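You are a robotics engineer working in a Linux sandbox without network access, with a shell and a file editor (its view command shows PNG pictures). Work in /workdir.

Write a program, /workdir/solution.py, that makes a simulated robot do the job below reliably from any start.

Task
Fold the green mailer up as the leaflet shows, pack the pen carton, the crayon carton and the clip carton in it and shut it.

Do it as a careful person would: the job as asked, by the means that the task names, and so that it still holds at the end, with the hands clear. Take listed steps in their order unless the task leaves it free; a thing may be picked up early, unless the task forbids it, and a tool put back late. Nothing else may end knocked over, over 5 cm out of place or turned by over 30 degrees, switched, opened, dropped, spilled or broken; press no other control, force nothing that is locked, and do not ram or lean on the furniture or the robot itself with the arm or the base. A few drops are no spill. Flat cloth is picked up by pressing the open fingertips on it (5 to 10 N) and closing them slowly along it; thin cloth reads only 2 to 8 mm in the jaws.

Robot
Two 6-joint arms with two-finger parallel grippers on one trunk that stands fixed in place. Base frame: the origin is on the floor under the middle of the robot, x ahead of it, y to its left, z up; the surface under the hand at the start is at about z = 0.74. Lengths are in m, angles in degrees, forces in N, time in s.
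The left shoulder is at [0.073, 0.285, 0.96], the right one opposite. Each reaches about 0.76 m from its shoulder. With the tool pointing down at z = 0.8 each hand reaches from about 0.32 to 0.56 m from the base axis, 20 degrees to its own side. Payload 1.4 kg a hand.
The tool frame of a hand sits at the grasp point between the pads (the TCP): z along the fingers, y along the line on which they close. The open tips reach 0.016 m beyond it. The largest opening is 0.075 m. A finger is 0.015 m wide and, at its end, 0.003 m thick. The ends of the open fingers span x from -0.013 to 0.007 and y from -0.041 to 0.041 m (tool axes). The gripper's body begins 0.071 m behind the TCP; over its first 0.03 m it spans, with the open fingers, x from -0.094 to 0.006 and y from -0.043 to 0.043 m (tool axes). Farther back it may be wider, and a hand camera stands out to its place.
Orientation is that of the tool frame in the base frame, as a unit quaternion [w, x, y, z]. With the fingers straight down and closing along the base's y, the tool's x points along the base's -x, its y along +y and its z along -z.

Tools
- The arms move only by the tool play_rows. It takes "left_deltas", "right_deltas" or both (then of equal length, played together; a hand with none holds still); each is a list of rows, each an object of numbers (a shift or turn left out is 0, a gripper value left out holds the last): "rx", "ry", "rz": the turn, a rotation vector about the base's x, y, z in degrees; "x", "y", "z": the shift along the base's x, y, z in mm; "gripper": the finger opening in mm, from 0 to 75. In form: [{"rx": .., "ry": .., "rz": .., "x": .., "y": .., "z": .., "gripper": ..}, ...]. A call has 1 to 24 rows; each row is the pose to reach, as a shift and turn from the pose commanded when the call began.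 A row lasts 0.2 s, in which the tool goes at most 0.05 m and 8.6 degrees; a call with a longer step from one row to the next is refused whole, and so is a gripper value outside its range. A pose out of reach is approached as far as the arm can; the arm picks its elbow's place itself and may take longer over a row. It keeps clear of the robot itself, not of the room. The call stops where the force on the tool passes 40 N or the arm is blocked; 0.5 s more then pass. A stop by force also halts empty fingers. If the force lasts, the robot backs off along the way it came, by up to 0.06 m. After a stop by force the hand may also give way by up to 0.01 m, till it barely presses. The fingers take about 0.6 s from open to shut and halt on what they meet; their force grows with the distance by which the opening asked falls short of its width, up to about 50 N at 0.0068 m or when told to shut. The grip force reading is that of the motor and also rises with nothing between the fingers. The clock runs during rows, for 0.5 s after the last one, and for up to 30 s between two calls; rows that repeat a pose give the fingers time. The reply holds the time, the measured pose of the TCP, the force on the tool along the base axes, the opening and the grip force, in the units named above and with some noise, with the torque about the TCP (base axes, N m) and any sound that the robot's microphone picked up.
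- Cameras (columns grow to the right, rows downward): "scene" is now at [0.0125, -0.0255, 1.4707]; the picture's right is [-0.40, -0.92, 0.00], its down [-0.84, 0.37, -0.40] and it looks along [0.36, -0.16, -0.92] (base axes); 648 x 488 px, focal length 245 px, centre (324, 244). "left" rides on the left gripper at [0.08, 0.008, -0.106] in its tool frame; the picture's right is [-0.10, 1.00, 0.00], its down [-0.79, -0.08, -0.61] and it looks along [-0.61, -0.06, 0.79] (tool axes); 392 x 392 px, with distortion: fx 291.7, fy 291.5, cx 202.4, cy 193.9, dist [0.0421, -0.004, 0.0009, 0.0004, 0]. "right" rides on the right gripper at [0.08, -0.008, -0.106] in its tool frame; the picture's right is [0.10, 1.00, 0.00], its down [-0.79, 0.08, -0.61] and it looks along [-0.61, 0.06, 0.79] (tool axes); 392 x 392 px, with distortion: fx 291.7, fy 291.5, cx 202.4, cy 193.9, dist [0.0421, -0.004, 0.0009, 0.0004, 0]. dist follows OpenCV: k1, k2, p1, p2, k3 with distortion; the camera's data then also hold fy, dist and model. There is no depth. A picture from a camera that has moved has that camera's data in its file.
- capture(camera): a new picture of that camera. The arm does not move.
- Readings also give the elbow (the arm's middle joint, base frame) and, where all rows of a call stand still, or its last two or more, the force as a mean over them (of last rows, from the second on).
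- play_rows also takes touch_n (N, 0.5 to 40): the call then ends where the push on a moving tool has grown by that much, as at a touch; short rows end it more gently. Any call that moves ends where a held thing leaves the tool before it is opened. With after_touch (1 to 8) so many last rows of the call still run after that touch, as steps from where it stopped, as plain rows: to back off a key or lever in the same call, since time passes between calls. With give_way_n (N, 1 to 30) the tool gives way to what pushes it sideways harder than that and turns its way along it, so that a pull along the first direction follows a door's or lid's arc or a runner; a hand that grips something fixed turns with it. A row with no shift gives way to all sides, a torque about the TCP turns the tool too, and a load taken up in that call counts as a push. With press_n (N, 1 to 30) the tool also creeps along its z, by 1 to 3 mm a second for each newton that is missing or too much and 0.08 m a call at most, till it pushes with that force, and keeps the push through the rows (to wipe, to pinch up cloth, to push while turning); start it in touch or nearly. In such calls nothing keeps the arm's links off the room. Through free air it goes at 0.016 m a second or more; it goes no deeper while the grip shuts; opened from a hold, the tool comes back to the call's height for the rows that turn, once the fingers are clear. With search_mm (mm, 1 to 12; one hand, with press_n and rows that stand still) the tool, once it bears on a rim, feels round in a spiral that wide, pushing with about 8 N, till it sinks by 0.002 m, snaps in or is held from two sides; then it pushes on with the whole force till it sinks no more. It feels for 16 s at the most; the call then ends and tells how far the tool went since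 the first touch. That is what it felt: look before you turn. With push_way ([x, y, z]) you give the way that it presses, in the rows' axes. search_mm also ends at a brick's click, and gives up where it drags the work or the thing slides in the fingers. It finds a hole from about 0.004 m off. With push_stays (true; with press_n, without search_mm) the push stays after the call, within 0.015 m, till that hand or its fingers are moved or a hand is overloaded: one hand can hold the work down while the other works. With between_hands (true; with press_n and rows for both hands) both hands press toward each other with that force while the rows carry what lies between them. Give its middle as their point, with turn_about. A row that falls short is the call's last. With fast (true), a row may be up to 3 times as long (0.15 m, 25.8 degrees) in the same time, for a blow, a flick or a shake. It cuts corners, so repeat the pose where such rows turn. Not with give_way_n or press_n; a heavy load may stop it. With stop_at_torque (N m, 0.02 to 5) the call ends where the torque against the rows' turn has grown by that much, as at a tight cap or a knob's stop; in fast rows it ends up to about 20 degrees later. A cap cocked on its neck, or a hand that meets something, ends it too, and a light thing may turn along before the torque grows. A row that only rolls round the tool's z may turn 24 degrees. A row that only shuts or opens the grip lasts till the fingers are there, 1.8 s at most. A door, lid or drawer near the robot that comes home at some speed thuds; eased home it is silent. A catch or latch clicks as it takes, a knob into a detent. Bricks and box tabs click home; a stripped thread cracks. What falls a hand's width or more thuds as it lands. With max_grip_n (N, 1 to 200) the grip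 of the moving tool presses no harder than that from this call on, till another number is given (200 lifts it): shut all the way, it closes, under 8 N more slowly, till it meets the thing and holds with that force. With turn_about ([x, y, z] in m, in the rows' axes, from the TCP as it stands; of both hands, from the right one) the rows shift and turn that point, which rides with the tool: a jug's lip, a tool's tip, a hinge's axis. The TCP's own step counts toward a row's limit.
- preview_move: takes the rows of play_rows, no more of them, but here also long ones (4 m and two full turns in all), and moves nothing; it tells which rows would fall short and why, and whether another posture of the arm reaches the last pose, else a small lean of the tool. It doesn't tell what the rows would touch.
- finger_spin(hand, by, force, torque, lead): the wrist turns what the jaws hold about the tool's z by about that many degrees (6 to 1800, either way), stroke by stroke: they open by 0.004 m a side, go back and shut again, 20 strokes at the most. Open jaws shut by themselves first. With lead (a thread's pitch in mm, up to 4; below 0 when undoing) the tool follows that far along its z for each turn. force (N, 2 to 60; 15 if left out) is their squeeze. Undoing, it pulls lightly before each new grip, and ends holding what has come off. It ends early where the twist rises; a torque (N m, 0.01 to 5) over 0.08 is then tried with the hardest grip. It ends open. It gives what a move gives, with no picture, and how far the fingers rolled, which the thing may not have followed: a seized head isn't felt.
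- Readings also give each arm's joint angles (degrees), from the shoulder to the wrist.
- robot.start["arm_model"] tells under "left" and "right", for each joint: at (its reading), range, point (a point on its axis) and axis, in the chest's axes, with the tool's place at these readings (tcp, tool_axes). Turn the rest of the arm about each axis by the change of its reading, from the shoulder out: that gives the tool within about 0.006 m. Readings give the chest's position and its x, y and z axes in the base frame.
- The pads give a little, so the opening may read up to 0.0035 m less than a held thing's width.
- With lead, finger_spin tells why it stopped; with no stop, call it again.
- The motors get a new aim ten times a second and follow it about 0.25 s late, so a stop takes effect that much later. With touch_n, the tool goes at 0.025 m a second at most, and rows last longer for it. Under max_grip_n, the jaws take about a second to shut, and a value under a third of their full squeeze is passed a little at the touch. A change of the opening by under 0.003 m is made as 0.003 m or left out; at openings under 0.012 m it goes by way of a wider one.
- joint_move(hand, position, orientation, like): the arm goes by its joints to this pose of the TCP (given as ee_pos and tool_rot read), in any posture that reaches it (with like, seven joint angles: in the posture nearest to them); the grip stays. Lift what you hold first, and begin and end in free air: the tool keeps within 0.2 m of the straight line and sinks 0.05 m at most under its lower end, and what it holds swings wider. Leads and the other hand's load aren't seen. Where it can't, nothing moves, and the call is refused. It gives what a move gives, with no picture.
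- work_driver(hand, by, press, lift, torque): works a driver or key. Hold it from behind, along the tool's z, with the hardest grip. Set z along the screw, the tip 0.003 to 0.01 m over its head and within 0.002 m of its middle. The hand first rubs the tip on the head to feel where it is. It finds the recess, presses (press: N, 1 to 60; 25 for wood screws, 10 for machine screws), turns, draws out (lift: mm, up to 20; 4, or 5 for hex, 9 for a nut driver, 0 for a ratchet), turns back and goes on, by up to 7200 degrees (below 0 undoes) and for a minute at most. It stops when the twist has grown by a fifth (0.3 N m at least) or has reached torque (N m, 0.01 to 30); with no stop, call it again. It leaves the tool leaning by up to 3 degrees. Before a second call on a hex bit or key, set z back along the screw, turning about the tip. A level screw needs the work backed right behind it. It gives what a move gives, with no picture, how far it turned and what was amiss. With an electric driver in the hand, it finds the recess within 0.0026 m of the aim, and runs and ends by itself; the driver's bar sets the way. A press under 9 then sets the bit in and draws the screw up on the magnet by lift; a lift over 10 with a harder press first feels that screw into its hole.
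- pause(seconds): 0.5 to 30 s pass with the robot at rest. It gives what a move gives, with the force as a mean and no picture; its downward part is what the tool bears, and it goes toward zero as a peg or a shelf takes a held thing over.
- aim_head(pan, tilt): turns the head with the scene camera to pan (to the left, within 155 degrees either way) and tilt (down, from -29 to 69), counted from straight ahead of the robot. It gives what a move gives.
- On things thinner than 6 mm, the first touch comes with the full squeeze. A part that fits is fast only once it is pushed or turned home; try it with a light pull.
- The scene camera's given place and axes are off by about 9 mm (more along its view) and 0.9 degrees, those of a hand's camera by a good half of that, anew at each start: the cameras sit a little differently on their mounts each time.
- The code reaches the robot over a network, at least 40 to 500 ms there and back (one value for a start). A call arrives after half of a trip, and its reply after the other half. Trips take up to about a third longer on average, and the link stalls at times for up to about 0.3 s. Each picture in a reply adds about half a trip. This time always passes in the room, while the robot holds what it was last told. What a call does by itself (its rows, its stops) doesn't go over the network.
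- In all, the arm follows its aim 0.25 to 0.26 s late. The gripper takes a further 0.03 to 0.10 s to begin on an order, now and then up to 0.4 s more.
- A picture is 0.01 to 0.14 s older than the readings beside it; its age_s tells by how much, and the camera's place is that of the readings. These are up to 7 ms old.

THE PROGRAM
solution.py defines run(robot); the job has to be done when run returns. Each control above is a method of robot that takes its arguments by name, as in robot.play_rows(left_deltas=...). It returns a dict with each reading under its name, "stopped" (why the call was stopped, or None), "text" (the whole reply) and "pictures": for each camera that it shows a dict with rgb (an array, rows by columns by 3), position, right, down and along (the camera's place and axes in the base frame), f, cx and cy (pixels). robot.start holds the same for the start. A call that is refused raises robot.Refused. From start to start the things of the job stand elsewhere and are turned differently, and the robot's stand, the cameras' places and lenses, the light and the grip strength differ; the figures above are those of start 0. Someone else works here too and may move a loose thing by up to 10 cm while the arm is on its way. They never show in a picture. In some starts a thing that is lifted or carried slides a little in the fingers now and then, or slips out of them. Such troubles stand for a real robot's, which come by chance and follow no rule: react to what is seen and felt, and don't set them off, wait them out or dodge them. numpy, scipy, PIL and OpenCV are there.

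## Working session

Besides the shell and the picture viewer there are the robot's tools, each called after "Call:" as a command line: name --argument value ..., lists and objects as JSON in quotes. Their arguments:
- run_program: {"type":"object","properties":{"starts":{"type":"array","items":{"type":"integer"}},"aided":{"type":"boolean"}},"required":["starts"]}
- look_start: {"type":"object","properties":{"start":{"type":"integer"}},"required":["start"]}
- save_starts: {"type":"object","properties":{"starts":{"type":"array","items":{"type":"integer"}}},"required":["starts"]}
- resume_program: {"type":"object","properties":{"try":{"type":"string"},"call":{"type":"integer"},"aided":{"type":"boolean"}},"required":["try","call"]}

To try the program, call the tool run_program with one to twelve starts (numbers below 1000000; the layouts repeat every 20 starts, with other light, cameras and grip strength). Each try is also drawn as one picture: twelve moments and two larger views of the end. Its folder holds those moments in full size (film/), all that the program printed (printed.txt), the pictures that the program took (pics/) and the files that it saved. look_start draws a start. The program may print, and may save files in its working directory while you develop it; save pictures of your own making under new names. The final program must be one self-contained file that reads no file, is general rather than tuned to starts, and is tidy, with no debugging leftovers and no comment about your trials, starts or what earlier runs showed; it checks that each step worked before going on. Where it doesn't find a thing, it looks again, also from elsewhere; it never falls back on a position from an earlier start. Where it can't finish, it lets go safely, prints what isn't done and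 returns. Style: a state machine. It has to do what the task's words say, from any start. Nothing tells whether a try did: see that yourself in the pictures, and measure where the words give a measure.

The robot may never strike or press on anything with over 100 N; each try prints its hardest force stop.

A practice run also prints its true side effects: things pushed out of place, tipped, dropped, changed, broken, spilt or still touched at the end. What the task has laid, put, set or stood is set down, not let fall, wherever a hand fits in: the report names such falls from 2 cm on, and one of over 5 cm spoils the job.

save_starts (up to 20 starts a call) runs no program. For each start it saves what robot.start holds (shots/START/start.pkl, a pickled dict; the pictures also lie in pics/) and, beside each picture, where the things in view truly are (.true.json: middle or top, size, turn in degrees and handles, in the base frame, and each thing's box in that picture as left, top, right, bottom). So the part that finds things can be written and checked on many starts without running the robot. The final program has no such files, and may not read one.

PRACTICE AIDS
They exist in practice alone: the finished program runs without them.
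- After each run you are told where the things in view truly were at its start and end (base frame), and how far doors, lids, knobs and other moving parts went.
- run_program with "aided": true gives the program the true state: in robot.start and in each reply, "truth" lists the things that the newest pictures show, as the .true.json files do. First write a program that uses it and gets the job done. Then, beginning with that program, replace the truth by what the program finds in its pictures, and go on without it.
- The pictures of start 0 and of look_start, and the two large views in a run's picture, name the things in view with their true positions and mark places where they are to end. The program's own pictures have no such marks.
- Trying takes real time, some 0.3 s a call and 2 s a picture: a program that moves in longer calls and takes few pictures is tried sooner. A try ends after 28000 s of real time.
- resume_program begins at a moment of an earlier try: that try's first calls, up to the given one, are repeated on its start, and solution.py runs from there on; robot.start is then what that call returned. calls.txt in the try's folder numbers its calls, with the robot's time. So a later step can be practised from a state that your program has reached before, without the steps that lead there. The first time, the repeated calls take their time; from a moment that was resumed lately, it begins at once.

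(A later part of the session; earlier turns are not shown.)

```bash
cd /workdir; cat src/a_geo.py src/b_model.py
```

```text
"""Fold the green mailer, pack the three cartons in it and shut it.

Lengths are in mm and angles in degrees, except joint angles (rad). Work is
planned in the mailer's frame: u from the front wall toward the lid, v to the
left, z up from the table.
"""
import re

import cv2
import numpy as np
from scipy.ndimage import map_coordinates
from scipy.spatial.transform import Rotation

TABLE_Z = 740.0
HANDS = ('left', 'right')
SIDE = {'left': 1, 'right': -1}
OTHER = {'left': 'right', 'right': 'left'}
AHEAD = {'front': -1, 'back': 1}
UP = np.array([0.0, 0.0, 1.0])


class Trouble(Exception):
    """A step cannot go on as planned."""


class Slipped(Trouble):
    """A move ended in this row because what lay between the fingers gave way."""

    def __init__(self, row):
        super().__init__('what was held has left the fingers')
        self.row = row


# ------------------------------------------------------------------ geometry

def vec(*values):
    return np.array(values, float)


def unit(v):
    return v / (np.linalg.norm(v, axis=-1, keepdims=True) + 1e-12)


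def spin(rotvec):
    """Rotation matrix of a rotation vector in rad."""
    return cv2.Rodrigues(np.array(rotvec, float))[0]


def turn(*rotvec):
    """Rotation matrix of a rotation vector in degrees."""
    return spin(np.radians(rotvec))


def rotvec(R):
    return Rotation.from_matrix(R).as_rotvec()


def aim(yaw=0.0, ahead=0.0, left=0.0):
    """Tool axes with the fingers down, yawed, then tipped toward +u and +v."""
    return turn(left, -ahead, 0) @ turn(0, 0, yaw) @ np.diag([-1.0, 1.0, -1.0])


def twist_about(axes, points):
    """Twists (shift, turn) of unit turns about these axes through these points."""
    return np.hstack([np.cross(points, axes), axes])


def twist_along(axes):
    return np.hstack([axes, np.zeros_like(axes)])


# ------------------------------------------------------------ arm kinematics

JOINT_AT = vec([0, 0, 0], [20, 0, 0], [20, 0, 264], [-40, 0, 509], [-40, 0, 583], [-40, 0, 618.3])
TCP_AT = vec(4, 0, 749.4)
JOINT_ZERO = np.radians([0, 0, 0, 0, 90, 0])
JOINT_MIN = np.radians([-148, -88, 2, -88, 2, -118])
JOINT_MAX = np.radians([173, 118, 175, 88, 178, 118])
JOINT_STIFFNESS = vec(80, 80, 80, 10, 10, 10) * 1000        # N mm / rad
JOINT_DRAG = np.radians([0.2, 0.62, 0.4, 0.27, 0.36, 0.25])  # lag due to friction
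TIP = vec(0, 0, 16)


def forward(hand, q):
    """TCP, tool axes, and a point and the direction of each joint's axis."""
    s = -SIDE[hand]
    local = vec([0, 0, s], [0, 1, 0], [0, 1, 0], [0, 1, 0], [s, 0, 0], [0, 0, s])
    R, t = np.eye(3), vec(60, -300 * s, 960)
    points, axes = [], []
    for at, axis, angle in zip(JOINT_AT, local, q - JOINT_ZERO):
        points.append(R @ at + t)
        axes.append(R @ axis)
        R = R @ spin(axis * angle)
        t = points[-1] - R @ at
    return R @ TCP_AT + t, R, np.array(points), np.array(axes)


def inverse(hand, p, R, q, point=(0, 0, 0), shift=0.0, margin=0.0):
    """Joint angles near q that bring this point of the tool to p with the tool's axes R.

    Where a joint's range ends, the place comes first. Also gives the misses in mm
    and degrees. `shift` is what the true joint angles exceed the read ones by.
    """
    low, high = JOINT_MIN + margin, JOINT_MAX - margin
    q = np.clip(q, low, high)
    for lever in (200, 25):
        for _ in range(30):
            p_now, R_now, points, axes = forward(hand, q + shift)
            p_now = p_now + R_now @ point
            miss = np.r_[p - p_now, lever * rotvec(R @ R_now.T)]
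            J = np.vstack([np.cross(axes, p_now - points).T, lever * axes.T])
            pull = J.T @ miss
            J[:, ((q <= low) & (pull < 0)) | ((q >= high) & (pull > 0))] = 0
            step = np.linalg.solve(J.T @ J + 100 * np.eye(6), J.T @ miss)
            if np.abs(step).max() < 2e-5:
                break
            q = np.clip(q + step * min(1, 0.4 / np.abs(step).max()), low, high)
        if np.linalg.norm(miss) < 0.5:
            break
    return q, np.linalg.norm(miss[:3]), np.degrees(np.linalg.norm(miss[3:]) / lever)


def levers(hand, q, point):
    """How this point of the tool moves with each joint."""
    p, R, points, axes = forward(hand, q)
    return np.cross(axes, p + R @ point - points)


def compliance(hand, q, point):
    """How far this point of the tool gives per newton."""
    J = levers(hand, q, point)
    return J.T @ (J / JOINT_STIFFNESS[:, None])


def read_pose(reply, hand):
    w, x, y, z = reply[hand + '_tool_rot']
    return 1000 * vec(*reply[hand + '_ee_pos']), Rotation.from_quat([x, y, z, w]).as_matrix()


def read_joints(reply, hand):
    q = np.radians(np.delete(reply[hand + '_joint angles'], 2))
    return inverse(hand, *read_pose(reply, hand), q)[0]


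# ---------------------------------------------------------------- the mailer

BOARD = 3.0


def cut_pattern():
    """Panel name -> (parent, point on its hinge, hinge axis, outline when flat)."""
    notch = [(-129.3 + 10 * np.sin(a), 10 * np.cos(a)) for a in np.linspace(0, np.pi, 5)]
    corner = [(285, 87), (295, 84.3), (302.3, 77), (305, 67)]
    panels = {
        'base': (None, None, None, [(-56.5, -103.4), (56.5, -103.4), (56.5, 103.4), (-56.5, 103.4)]),
        'front wall': ('base', (-56.5, 0), (0, 1),
                       [(-56.5, -100), (-56.5, 100), (-129.3, 100)] + notch + [(-129.3, -100)]),
        'back wall': ('base', (56.5, 0), (0, -1), [(56.5, -100), (129.5, -100), (129.5, 100), (56.5, 100)]),
        'lid': ('back wall', (129.5, 0), (0, -1), [(129.5, -92), (239.3, -92), (239.3, 92), (129.5, 92)]),
        'tuck flap': ('lid', (239.3, 0), (0, -1),
                      [(239.3, -87)] + [(u, -v) for u, v in corner] + corner[::-1] + [(239.3, 87)]),
    }
    ear = [(59.5, 100), (126.7, 100), (126.7, 126.5), (111.3, 150.8), (62.5, 150.8), (59.5, 147)]
    flaps = {
        'front ear': ('front wall', 100, [(-u, v) for u, v in ear]),
        'back ear': ('back wall', 100, ear),
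        'outer wall': ('base', 103.4, [(-57.3, 103.4), (57.3, 103.4), (57.3, 176.4), (-57.3, 176.4)]),
        'wall top': ('{} outer wall', 176.4, [(-53, 176.4), (53, 176.4), (53, 183.1), (-53, 183.1)]),
        'inner wall': ('{} wall top', 183.1, [(-53, 183.1), (53, 183.1), (49.7, 252), (-49.7, 252)]),
        'lid wing': ('lid', 92, [(132, 92), (233, 92), (210, 154.5), (178.5, 154.5), (158, 138), (143, 120), (135, 104)]),
    }
    for side, s in SIDE.items():
        for name, (parent, hinge, outline) in flaps.items():
            panels[f'{side} {name}'] = (parent.format(side), (0, s * hinge), (s, 0),
                                        [(u, s * v) for u, v in outline])
    return panels


PANELS = cut_pattern()
NAMES = list(PANELS)
HINGES = NAMES[1:]


def fold_frames(angles):
    """Panel name -> (R, t) from flat coordinates to the mailer's frame."""
    frames = {'base': (np.eye(3), np.zeros(3))}
    for name in HINGES:
        parent, point, axis, _ = PANELS[name]
        R, c = turn(*vec(*axis, 0) * angles.get(name, 0)), vec(*point, BOARD / 2)
        Rp, tp = frames[parent]
        frames[name] = (Rp @ R, Rp @ (c - R @ c) + tp)
    return frames


def ride(panel, angles, point, axes):
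    """Where a pose fixed to a flat panel is at these hinge angles."""
    R, t = fold_frames(angles)[panel]
    return R @ vec(*point) + t, R @ axes


def panel_map():
    """Index of the panel at each half millimetre of the flat blank, or -1."""
    image = np.full((1400, 1400), -1, np.int16)
    for i, name in enumerate(NAMES):
        cv2.fillPoly(image, [np.int32((np.array(PANELS[name][3]) * 2 + 700) * 16)], i, shift=4)
    return image


PANEL_MAP = panel_map()


def panel_at(points):
    cell = np.clip(np.round(points[..., :2] * 2 + 700), 0, 1399).astype(int)
    return PANEL_MAP[cell[..., 1], cell[..., 0]]


def outline_samples():
    """Points along all panel edges: panel index, place, outward direction."""
    rows = []
    for i, name in enumerate(NAMES):
        corners = np.array(PANELS[name][3], float)
        for a, b in zip(corners, np.roll(corners, -1, 0)):
            length = np.linalg.norm(b - a)
            along = (b - a) / length
            out = vec(along[1], -along[0])
            if panel_at((a + b) / 2 + out) == i:
                out = -out
            for s in np.arange(4, length - 3, 4) if length > 11 else []:
                p = a + along * s
                if not (abs(p[1]) > 250 and 16 < abs(p[0]) < 44):      # the tabs
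                    rows.append([i, *p, BOARD / 2, *out, 0])
    rows = np.array(rows)
    return rows[:, 0].astype(int), rows[:, 1:4], rows[:, 4:7]


def carriers():
    """For each panel, which hinges move it."""
    table = np.zeros((len(NAMES), len(HINGES)))
    for i, name in enumerate(NAMES):
        while name != 'base':
            table[i, HINGES.index(name)] = 1
            name = PANELS[name][0]
    return table


EDGE_PANEL, EDGE_POINT, EDGE_OUT = outline_samples()
EDGE_CUT = panel_at(EDGE_POINT + 1.2 * EDGE_OUT) < 0
CARRIERS = carriers()


class Shape:
    """The mailer at one pose (x, y, yaw in rad) and set of hinge angles."""

    def __init__(self, pose, angles):
        self.origin, self.axes = vec(pose[0], pose[1], TABLE_Z), spin(UP * pose[2])
        frames = fold_frames(angles)
        self.R = np.array([self.axes @ frames[n][0] for n in NAMES])
        self.t = np.array([self.axes @ frames[n][1] + self.origin for n in NAMES])

    def edges(self):
        """Edge points, their outward directions and their panels' normals."""
        R = self.R[EDGE_PANEL]
        return (np.einsum('nij,nj->ni', R, EDGE_POINT) + self.t[EDGE_PANEL],
                np.einsum('nij,nj->ni', R, EDGE_OUT), R[:, :, 2])

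    def twists(self):
        """Twists of the three pose values and of the hinges (per degree)."""
        axes = np.array([R @ vec(*PANELS[n][2], 0) for n, R in zip(HINGES, self.R[1:])])
        points = np.array([R @ vec(*PANELS[n][1], BOARD / 2) + t
                           for n, R, t in zip(HINGES, self.R[1:], self.t[1:])])
        pose = np.vstack([twist_along(np.eye(3)[:2]), twist_about(UP[None], self.origin[None])])
        return pose, np.radians(twist_about(axes, points))

    def hit(self, eye, rays):
        """Index of the first panel that each ray meets (or -1), and how far along."""
        first, reach = np.full(len(rays), -1), np.full(len(rays), np.inf)
        for i, (R, t) in enumerate(zip(self.R, self.t)):
            o, d = R.T @ (eye - t), rays @ R
            for face in (0, BOARD):
                k = (face - o[2]) / np.where(np.abs(d[:, 2]) < 1e-9, 1e-9, d[:, 2])
                met = (k > 0) & (k < reach) & (panel_at(o + k[:, None] * d) == i)
                first[met], reach[met] = i, k[met]
        return first, reach
```

```bash
cd /workdir; cat src/c_sight.py
```

```text
# -------------------------------------------------------------------- seeing

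FINGER = vec([8, -1, 18], [8, 5, 18], [0, -1, 18], [8, -1, -62], [8, 30, -62], [-70, -1, -62], [-70, 20, -62])


class View:
    """One picture, with the pose of its camera as last estimated."""

    def __init__(self, name, picture, joints=None, opening=0):
        self.name, self.joints, self.opening = name, joints, opening
        self.rgb = cv2.GaussianBlur(np.asarray(picture['rgb'], np.float32), (0, 0), 0.6)
        self.focal = vec(picture['f'], picture.get('fy', picture['f']))
        self.centre = vec(picture['cx'], picture['cy'])
        self.k1, self.k2 = picture['dist'][:2] if 'dist' in picture else (0, 0)
        axes = np.c_[picture['right'], picture['down'], picture['along']]
        self.given = Rotation.from_matrix(axes).as_matrix(), 1000 * vec(*picture['position'])
        self.R, self.eye = self.given
        self.slack = np.zeros(6)
        r, g, b = self.rgb.transpose(2, 0, 1)
        self.light = (r + g + b) / 3
        self.green = (g - (2 * r + b) / 3) / (r + g + b + 20)

    def project(self, points):
        local = (points - self.eye) @ self.R
        xy = local[..., :2] / np.maximum(local[..., 2:], 1)
        r2 = np.minimum((xy ** 2).sum(-1, keepdims=True), 3)
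        return xy * (1 + self.k1 * r2 + self.k2 * r2 ** 2) * self.focal + self.centre

    def rays(self, pixels):
        bent = xy = (pixels - self.centre) / self.focal
        for _ in range(3):
            r2 = np.minimum((xy ** 2).sum(-1, keepdims=True), 3)
            xy = bent / (1 + self.k1 * r2 + self.k2 * r2 ** 2)
        return np.concatenate([xy, np.ones_like(xy[..., :1])], -1) @ self.R.T

    def inside(self, pixels, margin=0):
        size = vec(*self.light.shape[::-1])
        return ((pixels > margin) & (pixels < size - 1 - margin)).all(-1)

    @staticmethod
    def sample(image, pixels):
        return map_coordinates(image, [pixels[..., 1], pixels[..., 0]], order=1, mode='nearest')


class Sight:
    """Joint estimate of the cameras' and arms' errors and of the mailer's state.

    The mailer's outline is matched to the pictures. That calibrates the robot
    while the blank lies flat, and afterwards tracks its pose and its creases.
    """
    SCENE, POSE, FOLDS = slice(0, 6), slice(30, 33), slice(33, 33 + len(HINGES))
    JOINTS = {'left': slice(6, 12), 'right': slice(18, 24)}
    MOUNT = {'left': slice(12, 18), 'right': slice(24, 30)}
    SLACK = np.r_[[1.5] * 3, np.radians([0.4] * 3)]
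    GREEN = 0.045

    def __init__(self, start):
        arm = np.r_[np.radians([1.2, 3, 3, 3.5, 2, 2.5]), [5] * 3, np.radians([0.5] * 3)]
        spread = np.r_[[8] * 3, np.radians([0.7] * 3), arm, arm, 1, 1, 0.01, [0.05] * len(HINGES)]
        self.x, self.cov = np.zeros(len(spread)), np.diag(spread ** 2)
        self.mount = {}
        for hand in HANDS:
            R_cam, eye = View(hand, start['pictures'][hand]).given
            p, R = read_pose(start, hand)
            self.mount[hand] = R.T @ R_cam, R.T @ (eye - p)

    @property
    def pose(self):
        return self.x[self.POSE]

    @property
    def angles(self):
        return dict(zip(HINGES, self.x[self.FOLDS]))

    def shape(self):
        return Shape(self.pose, self.angles)

    def offsets(self, hand):
        return self.x[self.JOINTS[hand]]

    def reset(self, index, value, spread):
        self.x[index] = value
        self.cov[index, :] = self.cov[:, index] = 0
        self.cov[index, index] = spread ** 2

    def expect(self, angles, spread):
        for name, angle in angles.items():
            self.reset(self.FOLDS.start + HINGES.index(name), angle, spread)

    def loosen(self, pose):
        for i, spread in enumerate((15, 15, 0.1)):
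            self.reset(self.POSE.start + i, pose[i], spread)

    def view(self, name, picture, joints, opening):
        """A View, with the joint angles that belong to a hand camera's given pose."""
        view = View(name, picture, dict(joints), opening)
        if name in HANDS:
            R = view.given[0] @ self.mount[name][0].T
            view.joints[name] = inverse(name, view.given[1] - R @ self.mount[name][1], R, joints[name])[0]
        self.place(view)
        return view

    def place(self, view):
        """Set the view's camera pose; return its twists by state and by slack."""
        twists = np.zeros((len(self.x), 6))
        if view.name == 'scene':
            e = self.x[self.SCENE]
            view.R, view.eye = spin(e[3:]) @ view.given[0], view.given[1] + e[:3]
            twists[self.SCENE] = np.vstack([twist_along(np.eye(3)), twist_about(np.eye(3), view.eye)])
            return twists, np.zeros((6, 6))
        hand, e = view.name, self.x[self.MOUNT[view.name]]
        p, R, points, axes = forward(hand, view.joints[hand] + self.offsets(hand))
        p, R = p + view.slack[:3], spin(view.slack[3:]) @ R
        view.R, view.eye = R @ spin(e[3:]) @ self.mount[hand][0], p + R @ (self.mount[hand][1] + e[:3])
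        view.tool = p, R
        twists[self.JOINTS[hand]] = twist_about(axes, points)
        twists[self.MOUNT[hand]] = np.vstack([twist_along(R.T), twist_about(R.T, view.eye)])
        return twists, np.vstack([twist_along(np.eye(3)), twist_about(np.eye(3), p)])

    def hidden(self, view):
        """Mask of the pixels in which the arms may stand."""
        mask = np.zeros(view.light.shape, np.uint8)
        for hand in HANDS:
            p, R, joints, _ = forward(hand, view.joints[hand] + self.offsets(hand))
            if hand == view.name:
                for side in (-1, 1):
                    finger = (FINGER + (0, view.opening / 2, 0)) * (1, side, 1)
                    cv2.fillConvexPoly(mask, cv2.convexHull(np.int32(view.project(p + finger @ R.T))), 1)
                mask[int(view.project(p + R @ vec(6, 0, -60))[1]):] = 1
                continue
            links = [(joints[1], joints[2], 55), (joints[2], joints[3], 50), (joints[3], joints[4], 45),
                     (joints[4], p + R @ vec(-44, 0, -85), 52), (p + R @ vec(-30, 0, -60), p, 22),
                     (p + R @ vec(0, 0, -100), p + R @ vec(80, 0, -106), 18)]
            for a, b, radius in links:
                for point in np.linspace(a, b, 14):
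                    depth = (point - view.eye) @ view.R[:, 2]
                    if depth > 60:
                        at = np.clip(view.project(point), -2000, 2000).astype(int)
                        cv2.circle(mask, tuple(at.tolist()), int(view.focal[0] * radius / depth), 1, -1)
        return mask

    # -- matching the outline

    def match(self, view, shape, reach):
        """Look for the mailer's edges within `reach` mm of where the shape puts them.

        An edge shows as a step from green to the ground, or, where green lies
        behind it, as the light line of the cut board. Gives, per edge point in
        view: its panel, the miss in px (nan if none is found), and the miss's
        gradient by a twist of that point.
        """
        points, out, normal = shape.edges()
        pixels, sight_line = view.project(points), points - view.eye
        depth = sight_line @ view.R[:, 2]
        tangent = unit(view.project(points + np.cross(normal, out)) - pixels)
        across = tangent @ vec([0, 1], [-1, 0])
        slope = np.stack([((view.project(points + e) - pixels) * across).sum(1) for e in np.eye(3)], 1)
        sign = np.sign((slope * out).sum(1))[:, None]
        across, slope = across * sign, slope * sign
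        lean = (slope * normal).sum(1)
        rim = np.abs(lean) * BOARD / 2

        def covered(index, px):
            return shape.hit(view.eye, view.rays(pixels[index] + px[index, None] * across[index]))[0] >= 0
        keep = np.flatnonzero(view.inside(pixels, 5) & (depth > 60))
        keep = keep[view.mask[pixels[keep, 1].astype(int), pixels[keep, 0].astype(int)] == 0]
        keep = keep[covered(keep, -rim - 2)]
        near, far = covered(keep, rim + 1.5), covered(keep, rim + 4)
        cut = keep[near & far & EDGE_CUT[keep] & ((unit(sight_line) * out).sum(1)[keep] < -0.4) & (out[keep, 2] > 0.2)]
        cut = cut[shape.hit(view.eye, unit(sight_line[cut]))[1] > np.linalg.norm(sight_line[cut], axis=1) - 4]
        keep = np.r_[keep[~near & ~far], cut]
        if not len(keep):
            return np.zeros(0, int), np.zeros(0), np.zeros((0, 6))
        is_cut, rim = np.isin(keep, cut)[:, None], rim[keep]
        limit = np.clip(reach * view.focal[0] / depth[keep], 2, 40)
        steps = np.arange(-np.ceil(limit.max()) - 1, limit.max() + 1.5, 0.5)
        line = pixels[keep, None] + steps[None, :, None] * across[keep, None]

        def along(image, shift):
            return view.sample(image, line + np.reshape(shift, (-1, 1, 1)) * across[keep, None])
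        red = view.rgb[..., 0]
        step = (along(view.light, rim + 0.6) - along(view.light, rim - 0.6))
        ridge = ((along(red, -0.6 * rim) + along(red, 0.6 * rim)) / 2
                 - np.maximum(along(red, -rim - 1.6), along(red, rim + 1.6)))
        strength = np.where(is_cut, ridge, step)
        plausible = ((along(view.green, -rim - 2) > self.GREEN) & ((along(view.green, rim + 2) > self.GREEN) == is_cut)
                     & (np.abs(steps) <= limit[:, None]) & view.inside(line, 3))
        best = np.clip(np.argmax(strength * plausible, 1), 1, len(steps) - 2)
        rows = np.arange(len(keep))
        a, b, c = (strength[rows, best + k] for k in (-1, 0, 1))
        found = plausible[rows, best] & (b > 5) & (b >= a) & (b >= c)
        miss = steps[best] + 0.25 * (a - c) / np.minimum(a - 2 * b + c, -1e-6)
        return EDGE_PANEL[keep], np.where(found, miss, np.nan), np.hstack([slope, np.cross(points, slope)])[keep]

    def fit(self, views, reaches=(14, 10, 7, 5, 4, 3, 3)):
        """Update the estimate from these views; gives the share of outline that fits."""
        n, prior = len(self.x), self.x.copy()
        weight = np.zeros((n + 6 * len(views),) * 2)
        weight[:n, :n] = np.linalg.inv(self.cov)
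        weight[n:, n:] = np.diag(np.tile(self.SLACK, len(views)) ** -2)
        for view in views:
            self.place(view)
            view.mask = self.hidden(view)
        for reach in reaches:
            shape = self.shape()
            pose_twists, fold_twists = shape.twists()
            H = weight.copy()
            g = weight @ np.r_[prior - self.x, -np.ravel([v.slack for v in views])]
            self.fitting, self.sought = np.zeros((2, len(NAMES)))
            for k, view in enumerate(views):
                twists, slack_twists = self.place(view)
                panel, miss, wrench = self.match(view, shape, reach)
                scale = np.maximum(np.linalg.norm(wrench[:, :3], axis=1) * reach / 4, 0.4)
                self.sought += np.bincount(panel, minlength=len(NAMES))
                self.fitting += np.bincount(panel, np.abs(miss) < 2 * scale, len(NAMES))
                w = np.nan_to_num(1 / (1 + (miss / scale) ** 2) / (2 * scale) ** 2)
                J = np.zeros((len(miss), len(H)))
                J[:, :n] = -wrench @ twists.T
                J[:, n + 6 * k:n + 6 * k + 6] = -wrench @ slack_twists.T
                J[:, self.POSE] = wrench @ pose_twists.T
                J[:, self.FOLDS] = wrench @ fold_twists.T * CARRIERS[panel]
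                H += J.T @ (J * w[:, None])
                g += J.T @ (w * np.nan_to_num(miss))
            step = np.linalg.solve(H, g)
            self.x += step[:n]
            for k, view in enumerate(views):
                view.slack += step[n + 6 * k:n + 6 * k + 6]
        self.cov = np.linalg.inv(H)[:n, :n]
        for view in views:
            self.place(view)
        return self.fitting.sum() / max(self.sought.sum(), 30)

    def search(self, view, yaws, cell=4.0):
        """Coarse pose of the mailer, by laying its outline over the table's green."""
        xs, ys = np.meshgrid(np.arange(-100, 1000, cell), np.arange(-700, 700, cell), indexing='ij')
        grid = np.stack([xs, ys, np.full_like(xs, TABLE_Z)], -1)
        pixels = view.project(grid)
        light, green = view.sample(view.light, pixels), view.sample(view.green, pixels) > self.GREEN
        seen = view.inside(pixels) & (view.sample(self.hidden(view), pixels) == 0)
        bare = ~green & (light > 0.6 * np.percentile(light[seen], 85))
        evidence = np.float32(seen * (green * 1.0 - bare))
        rays, pad, best = grid.reshape(-1, 3) - view.eye, 60, (-np.inf, None)
        for yaw in yaws:
            cover = Shape((*self.pose[:2], yaw), self.angles).hit(view.eye, rays)[0] >= 0
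            score = cv2.matchTemplate(np.pad(evidence, pad), np.float32(cover.reshape(xs.shape)), cv2.TM_CCORR)
            shift = (vec(*np.unravel_index(score.argmax(), score.shape)) - pad) * cell
            best = max(best, (score.max() / cover.sum(), vec(*self.pose[:2] + shift, yaw)), key=lambda b: b[0])
        return best

    def fit_fingertips(self, hand, views, opening):
        """Correct a hand camera's mount by where its own fingertips show."""
        view = views[0]
        image = np.median([v.rgb[..., 1] for v in views], 0)
        self.place(view)
        tips = np.array([view.tool[0] + view.tool[1] @ vec(5, s * (opening / 2 + 1.5), 16) for s in (-1, 1)])
        seen = [find_fingertip(image, guess) for guess in view.project(tips)]
        if any(pixel is None for pixel in seen):
            return False
        prior, part = self.x.copy(), self.MOUNT[hand]
        for _ in range(3):
            twists = self.place(view)[0][part]
            J = np.zeros((4, len(self.x)))
            for i, tw in enumerate(twists):
                moved = tips - 1e-3 * (tw[:3] + np.cross(tw[3:], tips))
                J[:, part.start + i] = (view.project(moved) - view.project(tips)).ravel() / 1e-3
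            miss = (seen - view.project(tips)).ravel() + J @ (self.x - prior)
            gain = self.cov @ J.T @ np.linalg.inv(J @ self.cov @ J.T + 0.6 ** 2 * np.eye(4))
            self.x = prior + gain @ miss
        self.cov -= gain @ J @ self.cov
        return True


def find_fingertip(image, guess, half=34):
    """The upper end of the dark finger near a guessed pixel, or None."""
    x0, y0 = np.round(guess).astype(int) - half
    window = cv2.resize(np.float32(image[y0:y0 + 2 * half + 12, x0:x0 + 2 * half]), None, fx=4, fy=4)
    ground, finger = np.median(window[:half * 2]), np.percentile(window, 4)
    _, labels, stats, _ = cv2.connectedComponentsWithStats(np.uint8(window < (ground + finger) / 2))
    rooted = [i for i in np.unique(labels[-1]) if i and stats[i, cv2.CC_STAT_TOP] > 0]
    if not rooted or ground - finger < 15:
        return None
    rows, cols = np.nonzero(labels == max(rooted, key=lambda i: stats[i, cv2.CC_STAT_AREA]))
    top = rows < rows.min() + 8
    return vec(x0, y0) + (vec(cols[top].mean(), rows.min()) + 0.5) / 4 - 0.5
```

```bash
cd /workdir; cat src/d_hands.py
```

```text
# -------------------------------------------------------------------- moving

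class Goal:
    """Where a fingertip is to be (mailer frame), and the force it is to exert.

    finger: 0 for the point between the tips, +1 or -1 for the pad of the finger
    on that side of the tool's y.
    """

    def __init__(self, tip, axes, grip, finger=0, force=(0, 0, 0)):
        self.tip, self.axes, self.grip = vec(*tip), axes, grip
        self.finger, self.force = finger, vec(*force)


class Arm:
    """What one arm was last told: q without, and cmd with the give of its joints."""

    def __init__(self, hand, reply):
        self.hand, self.grip = hand, 1000 * reply[hand + '_gripper_width']
        self.restart(reply)

    def restart(self, reply):
        self.q = read_joints(reply, self.hand)
        self.cmd = read_pose(reply, self.hand)
        self.force, self.drag, self.pressing = np.zeros(3), np.zeros(6), None

    def order(self, q, push):
        """Joint command that reaches q against friction and the joint torques push."""
        self.drag = np.clip(self.drag + (q - self.q) / np.radians(0.25), -1, 1)
        self.q = q
        return np.clip(q + self.drag * JOINT_DRAG + push / JOINT_STIFFNESS, JOINT_MIN, JOINT_MAX)


class Hands:
    """Both arms, moved in the mailer's frame with the calibration applied."""
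    ROW_S = 0.2
    MAX_GIVE = 27.0

    def __init__(self, robot, sight):
        self.robot, self.sight, self.reply = robot, sight, robot.start
        self.arms = {hand: Arm(hand, robot.start) for hand in HANDS}
        self.sounds, self.carrying = [], False

    def joints(self):
        return {hand: read_joints(self.reply, hand) for hand in HANDS}

    def frame(self):
        return vec(*self.sight.pose[:2], TABLE_Z), spin(UP * self.sight.pose[2])

    def tool(self, hand, planned=False):
        """The TCP and the tool's axes in the mailer's frame."""
        q = self.arms[hand].q if planned else read_joints(self.reply, hand)
        p, R = forward(hand, q + self.sight.offsets(hand))[:2]
        origin, axes = self.frame()
        return axes.T @ (p - origin), axes.T @ R

    def tip(self, hand, finger=0):
        p, R = self.tool(hand)
        return p + R @ (TIP + vec(0, finger * self.opening(hand) / 2, 0))

    def opening(self, hand):
        return 1000 * self.reply[hand + '_gripper_width']

    def solve(self, hand, tip, R, point, q):
        origin, axes = self.frame()
        q, miss, slant = inverse(hand, origin + axes @ tip, axes @ R, q, point, self.sight.offsets(hand), np.radians(2))
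        if miss > 3 or slant > 20:
            raise Trouble(f'the {hand} hand cannot reach {np.round(tip)}: {np.degrees(q).round()}')
        return q

    def posture(self, hand, goal):
        point = TIP + vec(0, goal.finger * goal.grip / 2, 0)
        seed = np.radians([20, 35, 85, 60, 90, 0])
        return self.solve(hand, goal.tip, goal.axes, point, seed)

    def torques(self, hand, q, point, force):
        """Joint torques of a force at this point of the tool, limited by the arm's give."""
        force, sinking = self.frame()[1] @ force, compliance(hand, q, point)[2]
        excess = max(0, -sinking @ force - self.MAX_GIVE)
        return levers(hand, q, point) @ (force + UP * excess / sinking[2])

    @staticmethod
    def fractions(count, last):
        """Shares of a leg at which its rows lie; the last leg ends gently."""
        shares = list(np.arange(1, count + 1) / count)
        return shares[:-1] + [1 - 0.4 / count, 1 - 0.1 / count, 1] if last and count > 1 else shares

    def move(self, speed=120, rate=30, options=None, **paths):
        """Straight legs through the goals; both hands' legs run in step."""
        paths = {h: [g] if isinstance(g, Goal) else g for h, g in paths.items()}
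        legs = len(next(iter(paths.values())))
        saved = {h: dict(vars(self.arms[h])) for h in paths}
        rows = {h: [] for h in paths}
        try:
            for k in range(legs):
                starts, count = {}, 1
                for hand, goals in paths.items():
                    goal, arm = goals[k], self.arms[hand]
                    p, R = self.tool(hand, planned=True)
                    tip = p + R @ (TIP + vec(0, goal.finger * arm.grip / 2, 0))
                    swing = rotvec(goal.axes @ R.T)
                    starts[hand] = tip, R, swing, arm.grip, arm.force
                    count = max(count, np.linalg.norm(goal.tip - tip) / speed / self.ROW_S,
                                np.degrees(np.linalg.norm(swing)) / rate / self.ROW_S,
                                np.linalg.norm(goal.force - arm.force) / 6)
                for t in self.fractions(int(np.ceil(count - 0.05)), k == legs - 1):
                    for hand, goals in paths.items():
                        goal, arm = goals[k], self.arms[hand]
                        tip, R, swing, grip, force = starts[hand]
                        arm.grip, arm.force = grip + t * (goal.grip - grip), force + t * (goal.force - force)
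                        point = TIP + vec(0, goal.finger * arm.grip / 2, 0)
                        q = self.solve(hand, tip + t * (goal.tip - tip), spin(swing * t) @ R, point, arm.q)
                        rows[hand].append((arm.order(q, self.torques(hand, q, point, arm.force)), arm.grip))
        except Trouble:
            for hand in paths:
                vars(self.arms[hand]).update(saved[hand])
            raise
        self.play(rows, options)

    def press(self, hand, force, grips=()):
        """From a light touch, build up this force at the fingertips and keep it, then go through the grips."""
        arm, force = self.arms[hand], self.frame()[1] @ force
        give = compliance(hand, arm.q, TIP) @ force
        way = arm.pressing = unit(give)
        calls = [[{'gripper': float(grip)} for grip in grips]] if len(grips) else \
            [[{}] * 16] * (1 + int(np.linalg.norm(give) > 105))
        for rows in calls:
            self.send(press_n=float(way @ force), push_way=way.tolist(), push_stays=True, **{hand + '_deltas': rows})
        arm.grip = grips[-1] if len(grips) else arm.grip

    def ease(self, hand):
        """Take the press back, the way it was built up, till the fingertips come free."""
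        arm, level = self.arms[hand], self.tip(hand)[2]
        for _ in range(14):
            step = np.clip(3 * (self.reply[hand + '_ft_force'][2] - 3), 10, 45)
            self.reply = self.robot.play_rows(**{hand + '_deltas': [dict(zip('xyz', (-step * arm.pressing).tolist()))]})
            if self.tip(hand)[2] > level + 7:
                break
        arm.restart(self.reply)

    def resync(self, hand):
        """In free air, bring the robot's command and our record of it together again."""
        reply = self.reply
        self.reply = self.robot.joint_move(hand=hand, position=reply[hand + '_ee_pos'],
                                           orientation=reply[hand + '_tool_rot'], like=reply[hand + '_joint angles'])
        self.arms[hand].restart(reply)

    def swing(self, **paths):
        """Through free air to the goals, by the shortest way of the joints."""
        paths = {h: [g] if isinstance(g, Goal) else g for h, g in paths.items()}
        targets = {h: [self.posture(h, goal) for goal in goals] for h, goals in paths.items()}
        legs = len(next(iter(paths.values())))
        rows = {h: [] for h in paths}
        for k in range(legs):
            starts, count = {h: self.arms[h].q for h in paths}, 1
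            for hand in paths:
                poses = [forward(hand, q)[:2] for q in np.linspace(starts[hand], targets[hand][k], 7)]
                count = max(count, *(6 * self.step_size(a, b) / 0.85 for a, b in zip(poses, poses[1:])))
            for t in self.fractions(int(np.ceil(count)), k == legs - 1):
                for hand in paths:
                    arm = self.arms[hand]
                    arm.grip, arm.force = paths[hand][k].grip, np.zeros(3)
                    q = starts[hand] + t * (targets[hand][k] - starts[hand])
                    rows[hand].append((arm.order(q, 0), arm.grip))
        self.play(rows)

    @staticmethod
    def step_size(a, b):
        """A step between two poses as a share of the longest row allowed."""
        return max(np.linalg.norm(b[0] - a[0]) / 47, np.degrees(np.linalg.norm(rotvec(b[1] @ a[1].T))) / 8.2)

    def play(self, rows, options=None):
        """Play rows of (joint command, opening).

        Card that gives way between the fingers stops the call and slackens both
        arms; unless a load is carried, the rest of the rows is then played on.
        """
        poses = {h: [(*forward(h, q)[:2], grip) for q, grip in row] for h, row in rows.items()}
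        for _ in range(4):
            wanted = {h: dict(vars(arm)) for h, arm in self.arms.items()}
            poses, done = self.subdivide(poses), 0
            total = len(next(iter(poses.values())))
            try:
                for chunk in np.array_split(np.arange(total), int(np.ceil(total / 24))):
                    self.send(**{h + '_deltas': self.deltas(h, [poses[h][i] for i in chunk]) for h in poses},
                              **(options or {}))
                    done += len(chunk)
                return
            except Slipped as stop:
                if self.carrying:
                    raise
                done = min(done + stop.row - 1, total - 1)
                poses = {h: row[done:] for h, row in poses.items()}
                for hand, arm in self.arms.items():
                    if wanted[hand]['pressing'] is None:
                        poses.setdefault(hand, [(*wanted[hand]['cmd'], arm.grip)] * (total - done))
                        vars(arm).update(wanted[hand], cmd=arm.cmd)
        raise Trouble('the card keeps slipping in the fingers')

    def subdivide(self, poses):
        """The same path, in steps that one row may take."""
        steps, last = {h: [] for h in poses}, {h: self.arms[h].cmd for h in poses}
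        for row in zip(*poses.values()):
            ends = dict(zip(poses, row))
            parts = max(1, int(np.ceil(max(self.step_size(last[h], ends[h]) for h in poses))))
            for h, (p_end, R_end, grip) in ends.items():
                p, R = last[h][:2]
                steps[h] += [(p + t * (p_end - p), spin(rotvec(R_end @ R.T) * t) @ R, grip)
                             for t in np.arange(1, parts + 1) / parts]
            last = ends
        return steps

    def deltas(self, hand, poses):
        """Rows for these poses, counted from the pose last commanded."""
        (p0, R0), self.arms[hand].cmd = self.arms[hand].cmd, poses[-1][:2]
        return [dict(zip(('x', 'y', 'z', 'rx', 'ry', 'rz', 'gripper'),
                         np.r_[p - p0, np.degrees(rotvec(R @ R0.T)), np.clip(grip, 0, 75)].tolist()))
                for p, R, grip in poses]

    def send(self, **call):
        self.reply = self.robot.play_rows(**call)
        self.sounds += [str(v) for k, v in self.reply.items() if 'sound' in k or 'heard' in k]
        short = [value for key, value in self.reply.items() if 'out of reach' in key]
        if self.reply['stopped'] or short:
            for arm in self.arms.values():
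                arm.restart(self.reply)
            why = self.reply['stopped'] or short[0]
            if 'left the tool' in why:
                rows = re.findall(r'stopped in row (\d+)', ' '.join(self.reply))
                raise Slipped(int(rows[0]) if rows else 1)
            raise Trouble(f'a move was broken off: {why}')
```

```bash
cd /workdir; cat src/e_steps.py
```

```text
# ------------------------------------------------------------------- the job

CORNER_TILT = {'front': (90, 0, 52), 'back': (-84, 0, 55)}


def mirrored(hand, u, out, z):
    """A point `out` mm from the middle line toward this hand's side."""
    return vec(u, SIDE[hand] * out, z)


def lean(hand, yaw, ahead, inward):
    """Tool axes as given for the right hand, mirrored for the left one."""
    return aim(-SIDE[hand] * yaw, ahead, -SIDE[hand] * inward)


def pointing(way, camera_side):
    """Tool axes with the fingers along `way` and the camera toward `camera_side`."""
    z = unit(vec(*way))
    x = unit(vec(*camera_side) - z * (z @ camera_side))
    return np.c_[x, np.cross(z, x), z]


def blend(x, *knots):
    """Linear interpolation between knots (x, value, ...)."""
    knots = np.array(knots, float)
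    return vec(*(np.interp(x, knots[:, 0], column) for column in knots.T[1:]))


def rest_angle(bent):
    """Where a crease springs back to after it was bent this far."""
    return np.sign(bent) * 0.575 * max(abs(bent) - 12, 0)


def on_wall(hinge, angle, radius, v):
    """A point on a wall that turns about the line u = hinge, and the way it moves there.

    The angle counts from the +u direction upward.
    """
    a = np.radians(angle)
    return vec(hinge + radius * np.cos(a), v, BOARD / 2 + radius * np.sin(a)), vec(-np.sin(a), 0, np.cos(a))


class Job:
    def __init__(self, robot):
        self.robot = robot
        self.sight = Sight(robot.start)
        self.hands = Hands(robot, self.sight)

    def picture(self, camera):
        picture = self.robot.capture(camera=camera)['pictures'][camera]
        return self.sight.view(camera, picture, self.hands.joints())

    def look(self, cameras=('scene',), expect=None, spread=8):
        self.sight.loosen(self.sight.pose.copy())
        self.sight.expect(expect or {}, spread)
        return self.sight.fit([self.picture(c) for c in cameras])

    @staticmethod
    def aside(hand):
        return Goal(mirrored(hand, -40, 260, 170), lean(hand, 70, 0, 30), 75)

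    def park(self):
        self.hands.swing(**{h: self.aside(h) for h in HANDS})

    def survey(self):
        self.sight.loosen((330, -40, 0))
        self.hands.reply = self.robot.aim_head(pan=0, tilt=62)
        self.hands.swing(**{h: Goal(mirrored(h, -40, 330, 200), lean(h, 70, 0, 20), 75) for h in HANDS})
        view = self.picture('scene')
        score, pose = self.sight.search(view, np.radians(np.arange(-32, 33, 4)))
        self.sight.loosen(pose)
        self.sight.fit([view])

    def calibrate(self):
        stations = [((-20, 190, 150), (0, 0, 15)), ((130, 130, 70), (0, 25, 10)), ((10, 230, 60), (0, 0, 10)),
                    ((0, 130, 120), (0, 10, 50)), ((30, 150, 90), (-70, 0, 45)), ((-60, 130, 60), (90, 10, 10)),
                    ((0, 150, 70), (80, 10, 30))]
        shots = []
        for place, tilt in stations:
            self.hands.swing(**{h: Goal(mirrored(h, *place), lean(h, *tilt), 75) for h in HANDS})
            shots.append([self.picture(h) for h in HANDS])
        for k, hand in enumerate(HANDS):
            self.sight.fit_fingertips(hand, [views[k] for views in shots], self.hands.opening(hand))
        self.sight.fit(shots[0], (30, 25, 20, 14, 10, 7, 5, 4, 3))
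        for views in shots[1:]:
            self.sight.fit(views)

    def hold(self, hand, u, out, tilt, force=20, brace=(0, 0)):
        axes, spot = lean(hand, *tilt), mirrored(hand, u, out, BOARD)
        self.hands.swing(**{hand: Goal(spot + 120 * UP, axes, 0)})
        self.hands.move(**{hand: Goal(spot + 8 * UP, axes, 0)})
        self.hands.move(**{hand: [Goal(spot, axes, 0), Goal(spot, axes, 0, force=-8 * UP)]}, speed=25)
        self.hands.press(hand, vec(*brace, -force))

    def unhold(self, hand, *way):
        """Let go of the mailer, leaving straight up or by way of these points."""
        self.hands.ease(hand)
        if way:
            axes = self.hands.tool(hand)[1]
            self.hands.move(**{hand: [Goal(point, axes, 0) for point in way]})
        else:
            self.lift(hand, height=120)
        self.hands.resync(hand)

    def lift(self, *hands, height=110):
        paths = {}
        for hand in hands:
            p, R = self.hands.tool(hand, planned=True)
            tip, grip = p + R @ TIP, self.hands.arms[hand].grip
            paths[hand] = [Goal(tip, R, grip), Goal(tip + 8 * UP, R, grip), Goal((*tip[:2], height), R, grip)]
        self.hands.move(**paths)

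    def drag(self, pose, press=4.0, friction=0.45):
        origin, axes = self.hands.frame()
        shift, yaw = axes.T @ (vec(*pose[:2], TABLE_Z) - origin), pose[2] - self.sight.pose[2]
        spots = {hand: mirrored(hand, -10, 95, BOARD) for hand in HANDS}
        tilt = {hand: lean(hand, 80, 5, 15) for hand in HANDS}
        self.hands.swing(**{h: Goal(spots[h] + 100 * UP, tilt[h], 0) for h in HANDS})
        self.hands.move(**{h: Goal(spots[h] + 8 * UP, tilt[h], 0) for h in HANDS})
        self.hands.move(**{h: [Goal(spots[h], tilt[h], 0), Goal(spots[h], tilt[h], 0, force=-press * UP)]
                           for h in HANDS}, speed=25)
        ends = {h: spin(UP * yaw) @ (self.hands.tip(h) * (1, 1, 0) + BOARD * UP) + shift for h in HANDS}
        for _ in range(3):
            misses = {h: (ends[h] - self.hands.tip(h)) * (1, 1, 0) for h in HANDS}
            if max(np.linalg.norm(miss) for miss in misses.values()) < 8:
                break
            self.hands.move(**{h: Goal(ends[h], spin(UP * yaw) @ tilt[h], 0,
                                       force=press * (friction * miss / max(np.linalg.norm(miss), 8) - UP))
                               for h, miss in misses.items()}, speed=80)
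            friction += 0.1
        self.lift(*HANDS)
        self.sight.loosen(pose)

    def carry(self, hand, grasp, pose):
        """Slide the mailer to this pose with the hand that has it in this grasp."""
        self.sight.loosen(pose)
        self.hands.move(**{hand: grasp}, speed=60, rate=15)

    def sweep(self, hand, goal_at, start, end, step=18, most=6.0):
        """Push a flap from angle to angle, following it and pushing harder where it stalls.

        goal_at(angle, extra) is the finger's goal with `extra` newtons more than usual.
        """
        angles = np.arange(start - 30, end + 20, 1.0)
        tips = np.array([goal_at(a, 0).tip for a in angles])
        angle, extra = start, 0.0
        for _ in range(int((end - start) / step) + 7):
            aimed = min(angle + step, end + 2)
            goal = goal_at(aimed, extra)
            self.hands.move(**{hand: goal}, speed=80)
            angle = angles[np.linalg.norm(tips - self.hands.tip(hand, goal.finger), axis=1).argmin()]
            self.note(f'  a{angle:.0f}/{aimed:.0f}+{extra:.1f}', hand, goal.finger, ('scene',))
            if angle > end - 3:
                break
            extra = np.clip(extra + 0.15 * (aimed - angle - 2), -2, most)
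        return angle

    def peel(self, hand, edge, inward, length, axes, grip, top=45, push=6.5, lift=2.5):
        """Lift a flat flap by the friction of a finger that is pushed against its edge."""
        edge, d = vec(*edge, 0), vec(*inward, 0)
        finger = -int(np.sign(axes[:, 1] @ d))

        def go(*steps, **how):
            self.hands.move(**{hand: [Goal(tip, axes, grip, finger, force) for tip, force in steps]}, **how)
            return self.hands.tip(hand, finger)
        free, start = np.zeros(3), edge - 7 * d
        go((start - 3 * d + 40 * UP, free), (start + 8 * UP, free))
        edge[2] = go((start, free), (start, -2 * UP), speed=25)[2]
        self.note('landed', hand, finger)
        go(*[(edge + 2 * d, 0.4 * push * d - 2 * UP)] * 2)
        self.note('slid', hand, finger)
        edge = go(*[(edge + 2 * d, push * d - 2.5 * UP)] * 2)
        self.note('engaged', hand, finger)
        path = []
        for t in np.radians(np.arange(7.5, top + 1, 7.5)):
            out, up = -d * np.cos(t) + UP * np.sin(t), d * np.sin(t) + UP * np.cos(t)
            path.append((edge + length * d + length * out, -push * out + lift * up))
        tip = go(*path)
        self.note('peeled', hand, finger)
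        return tip, finger
```

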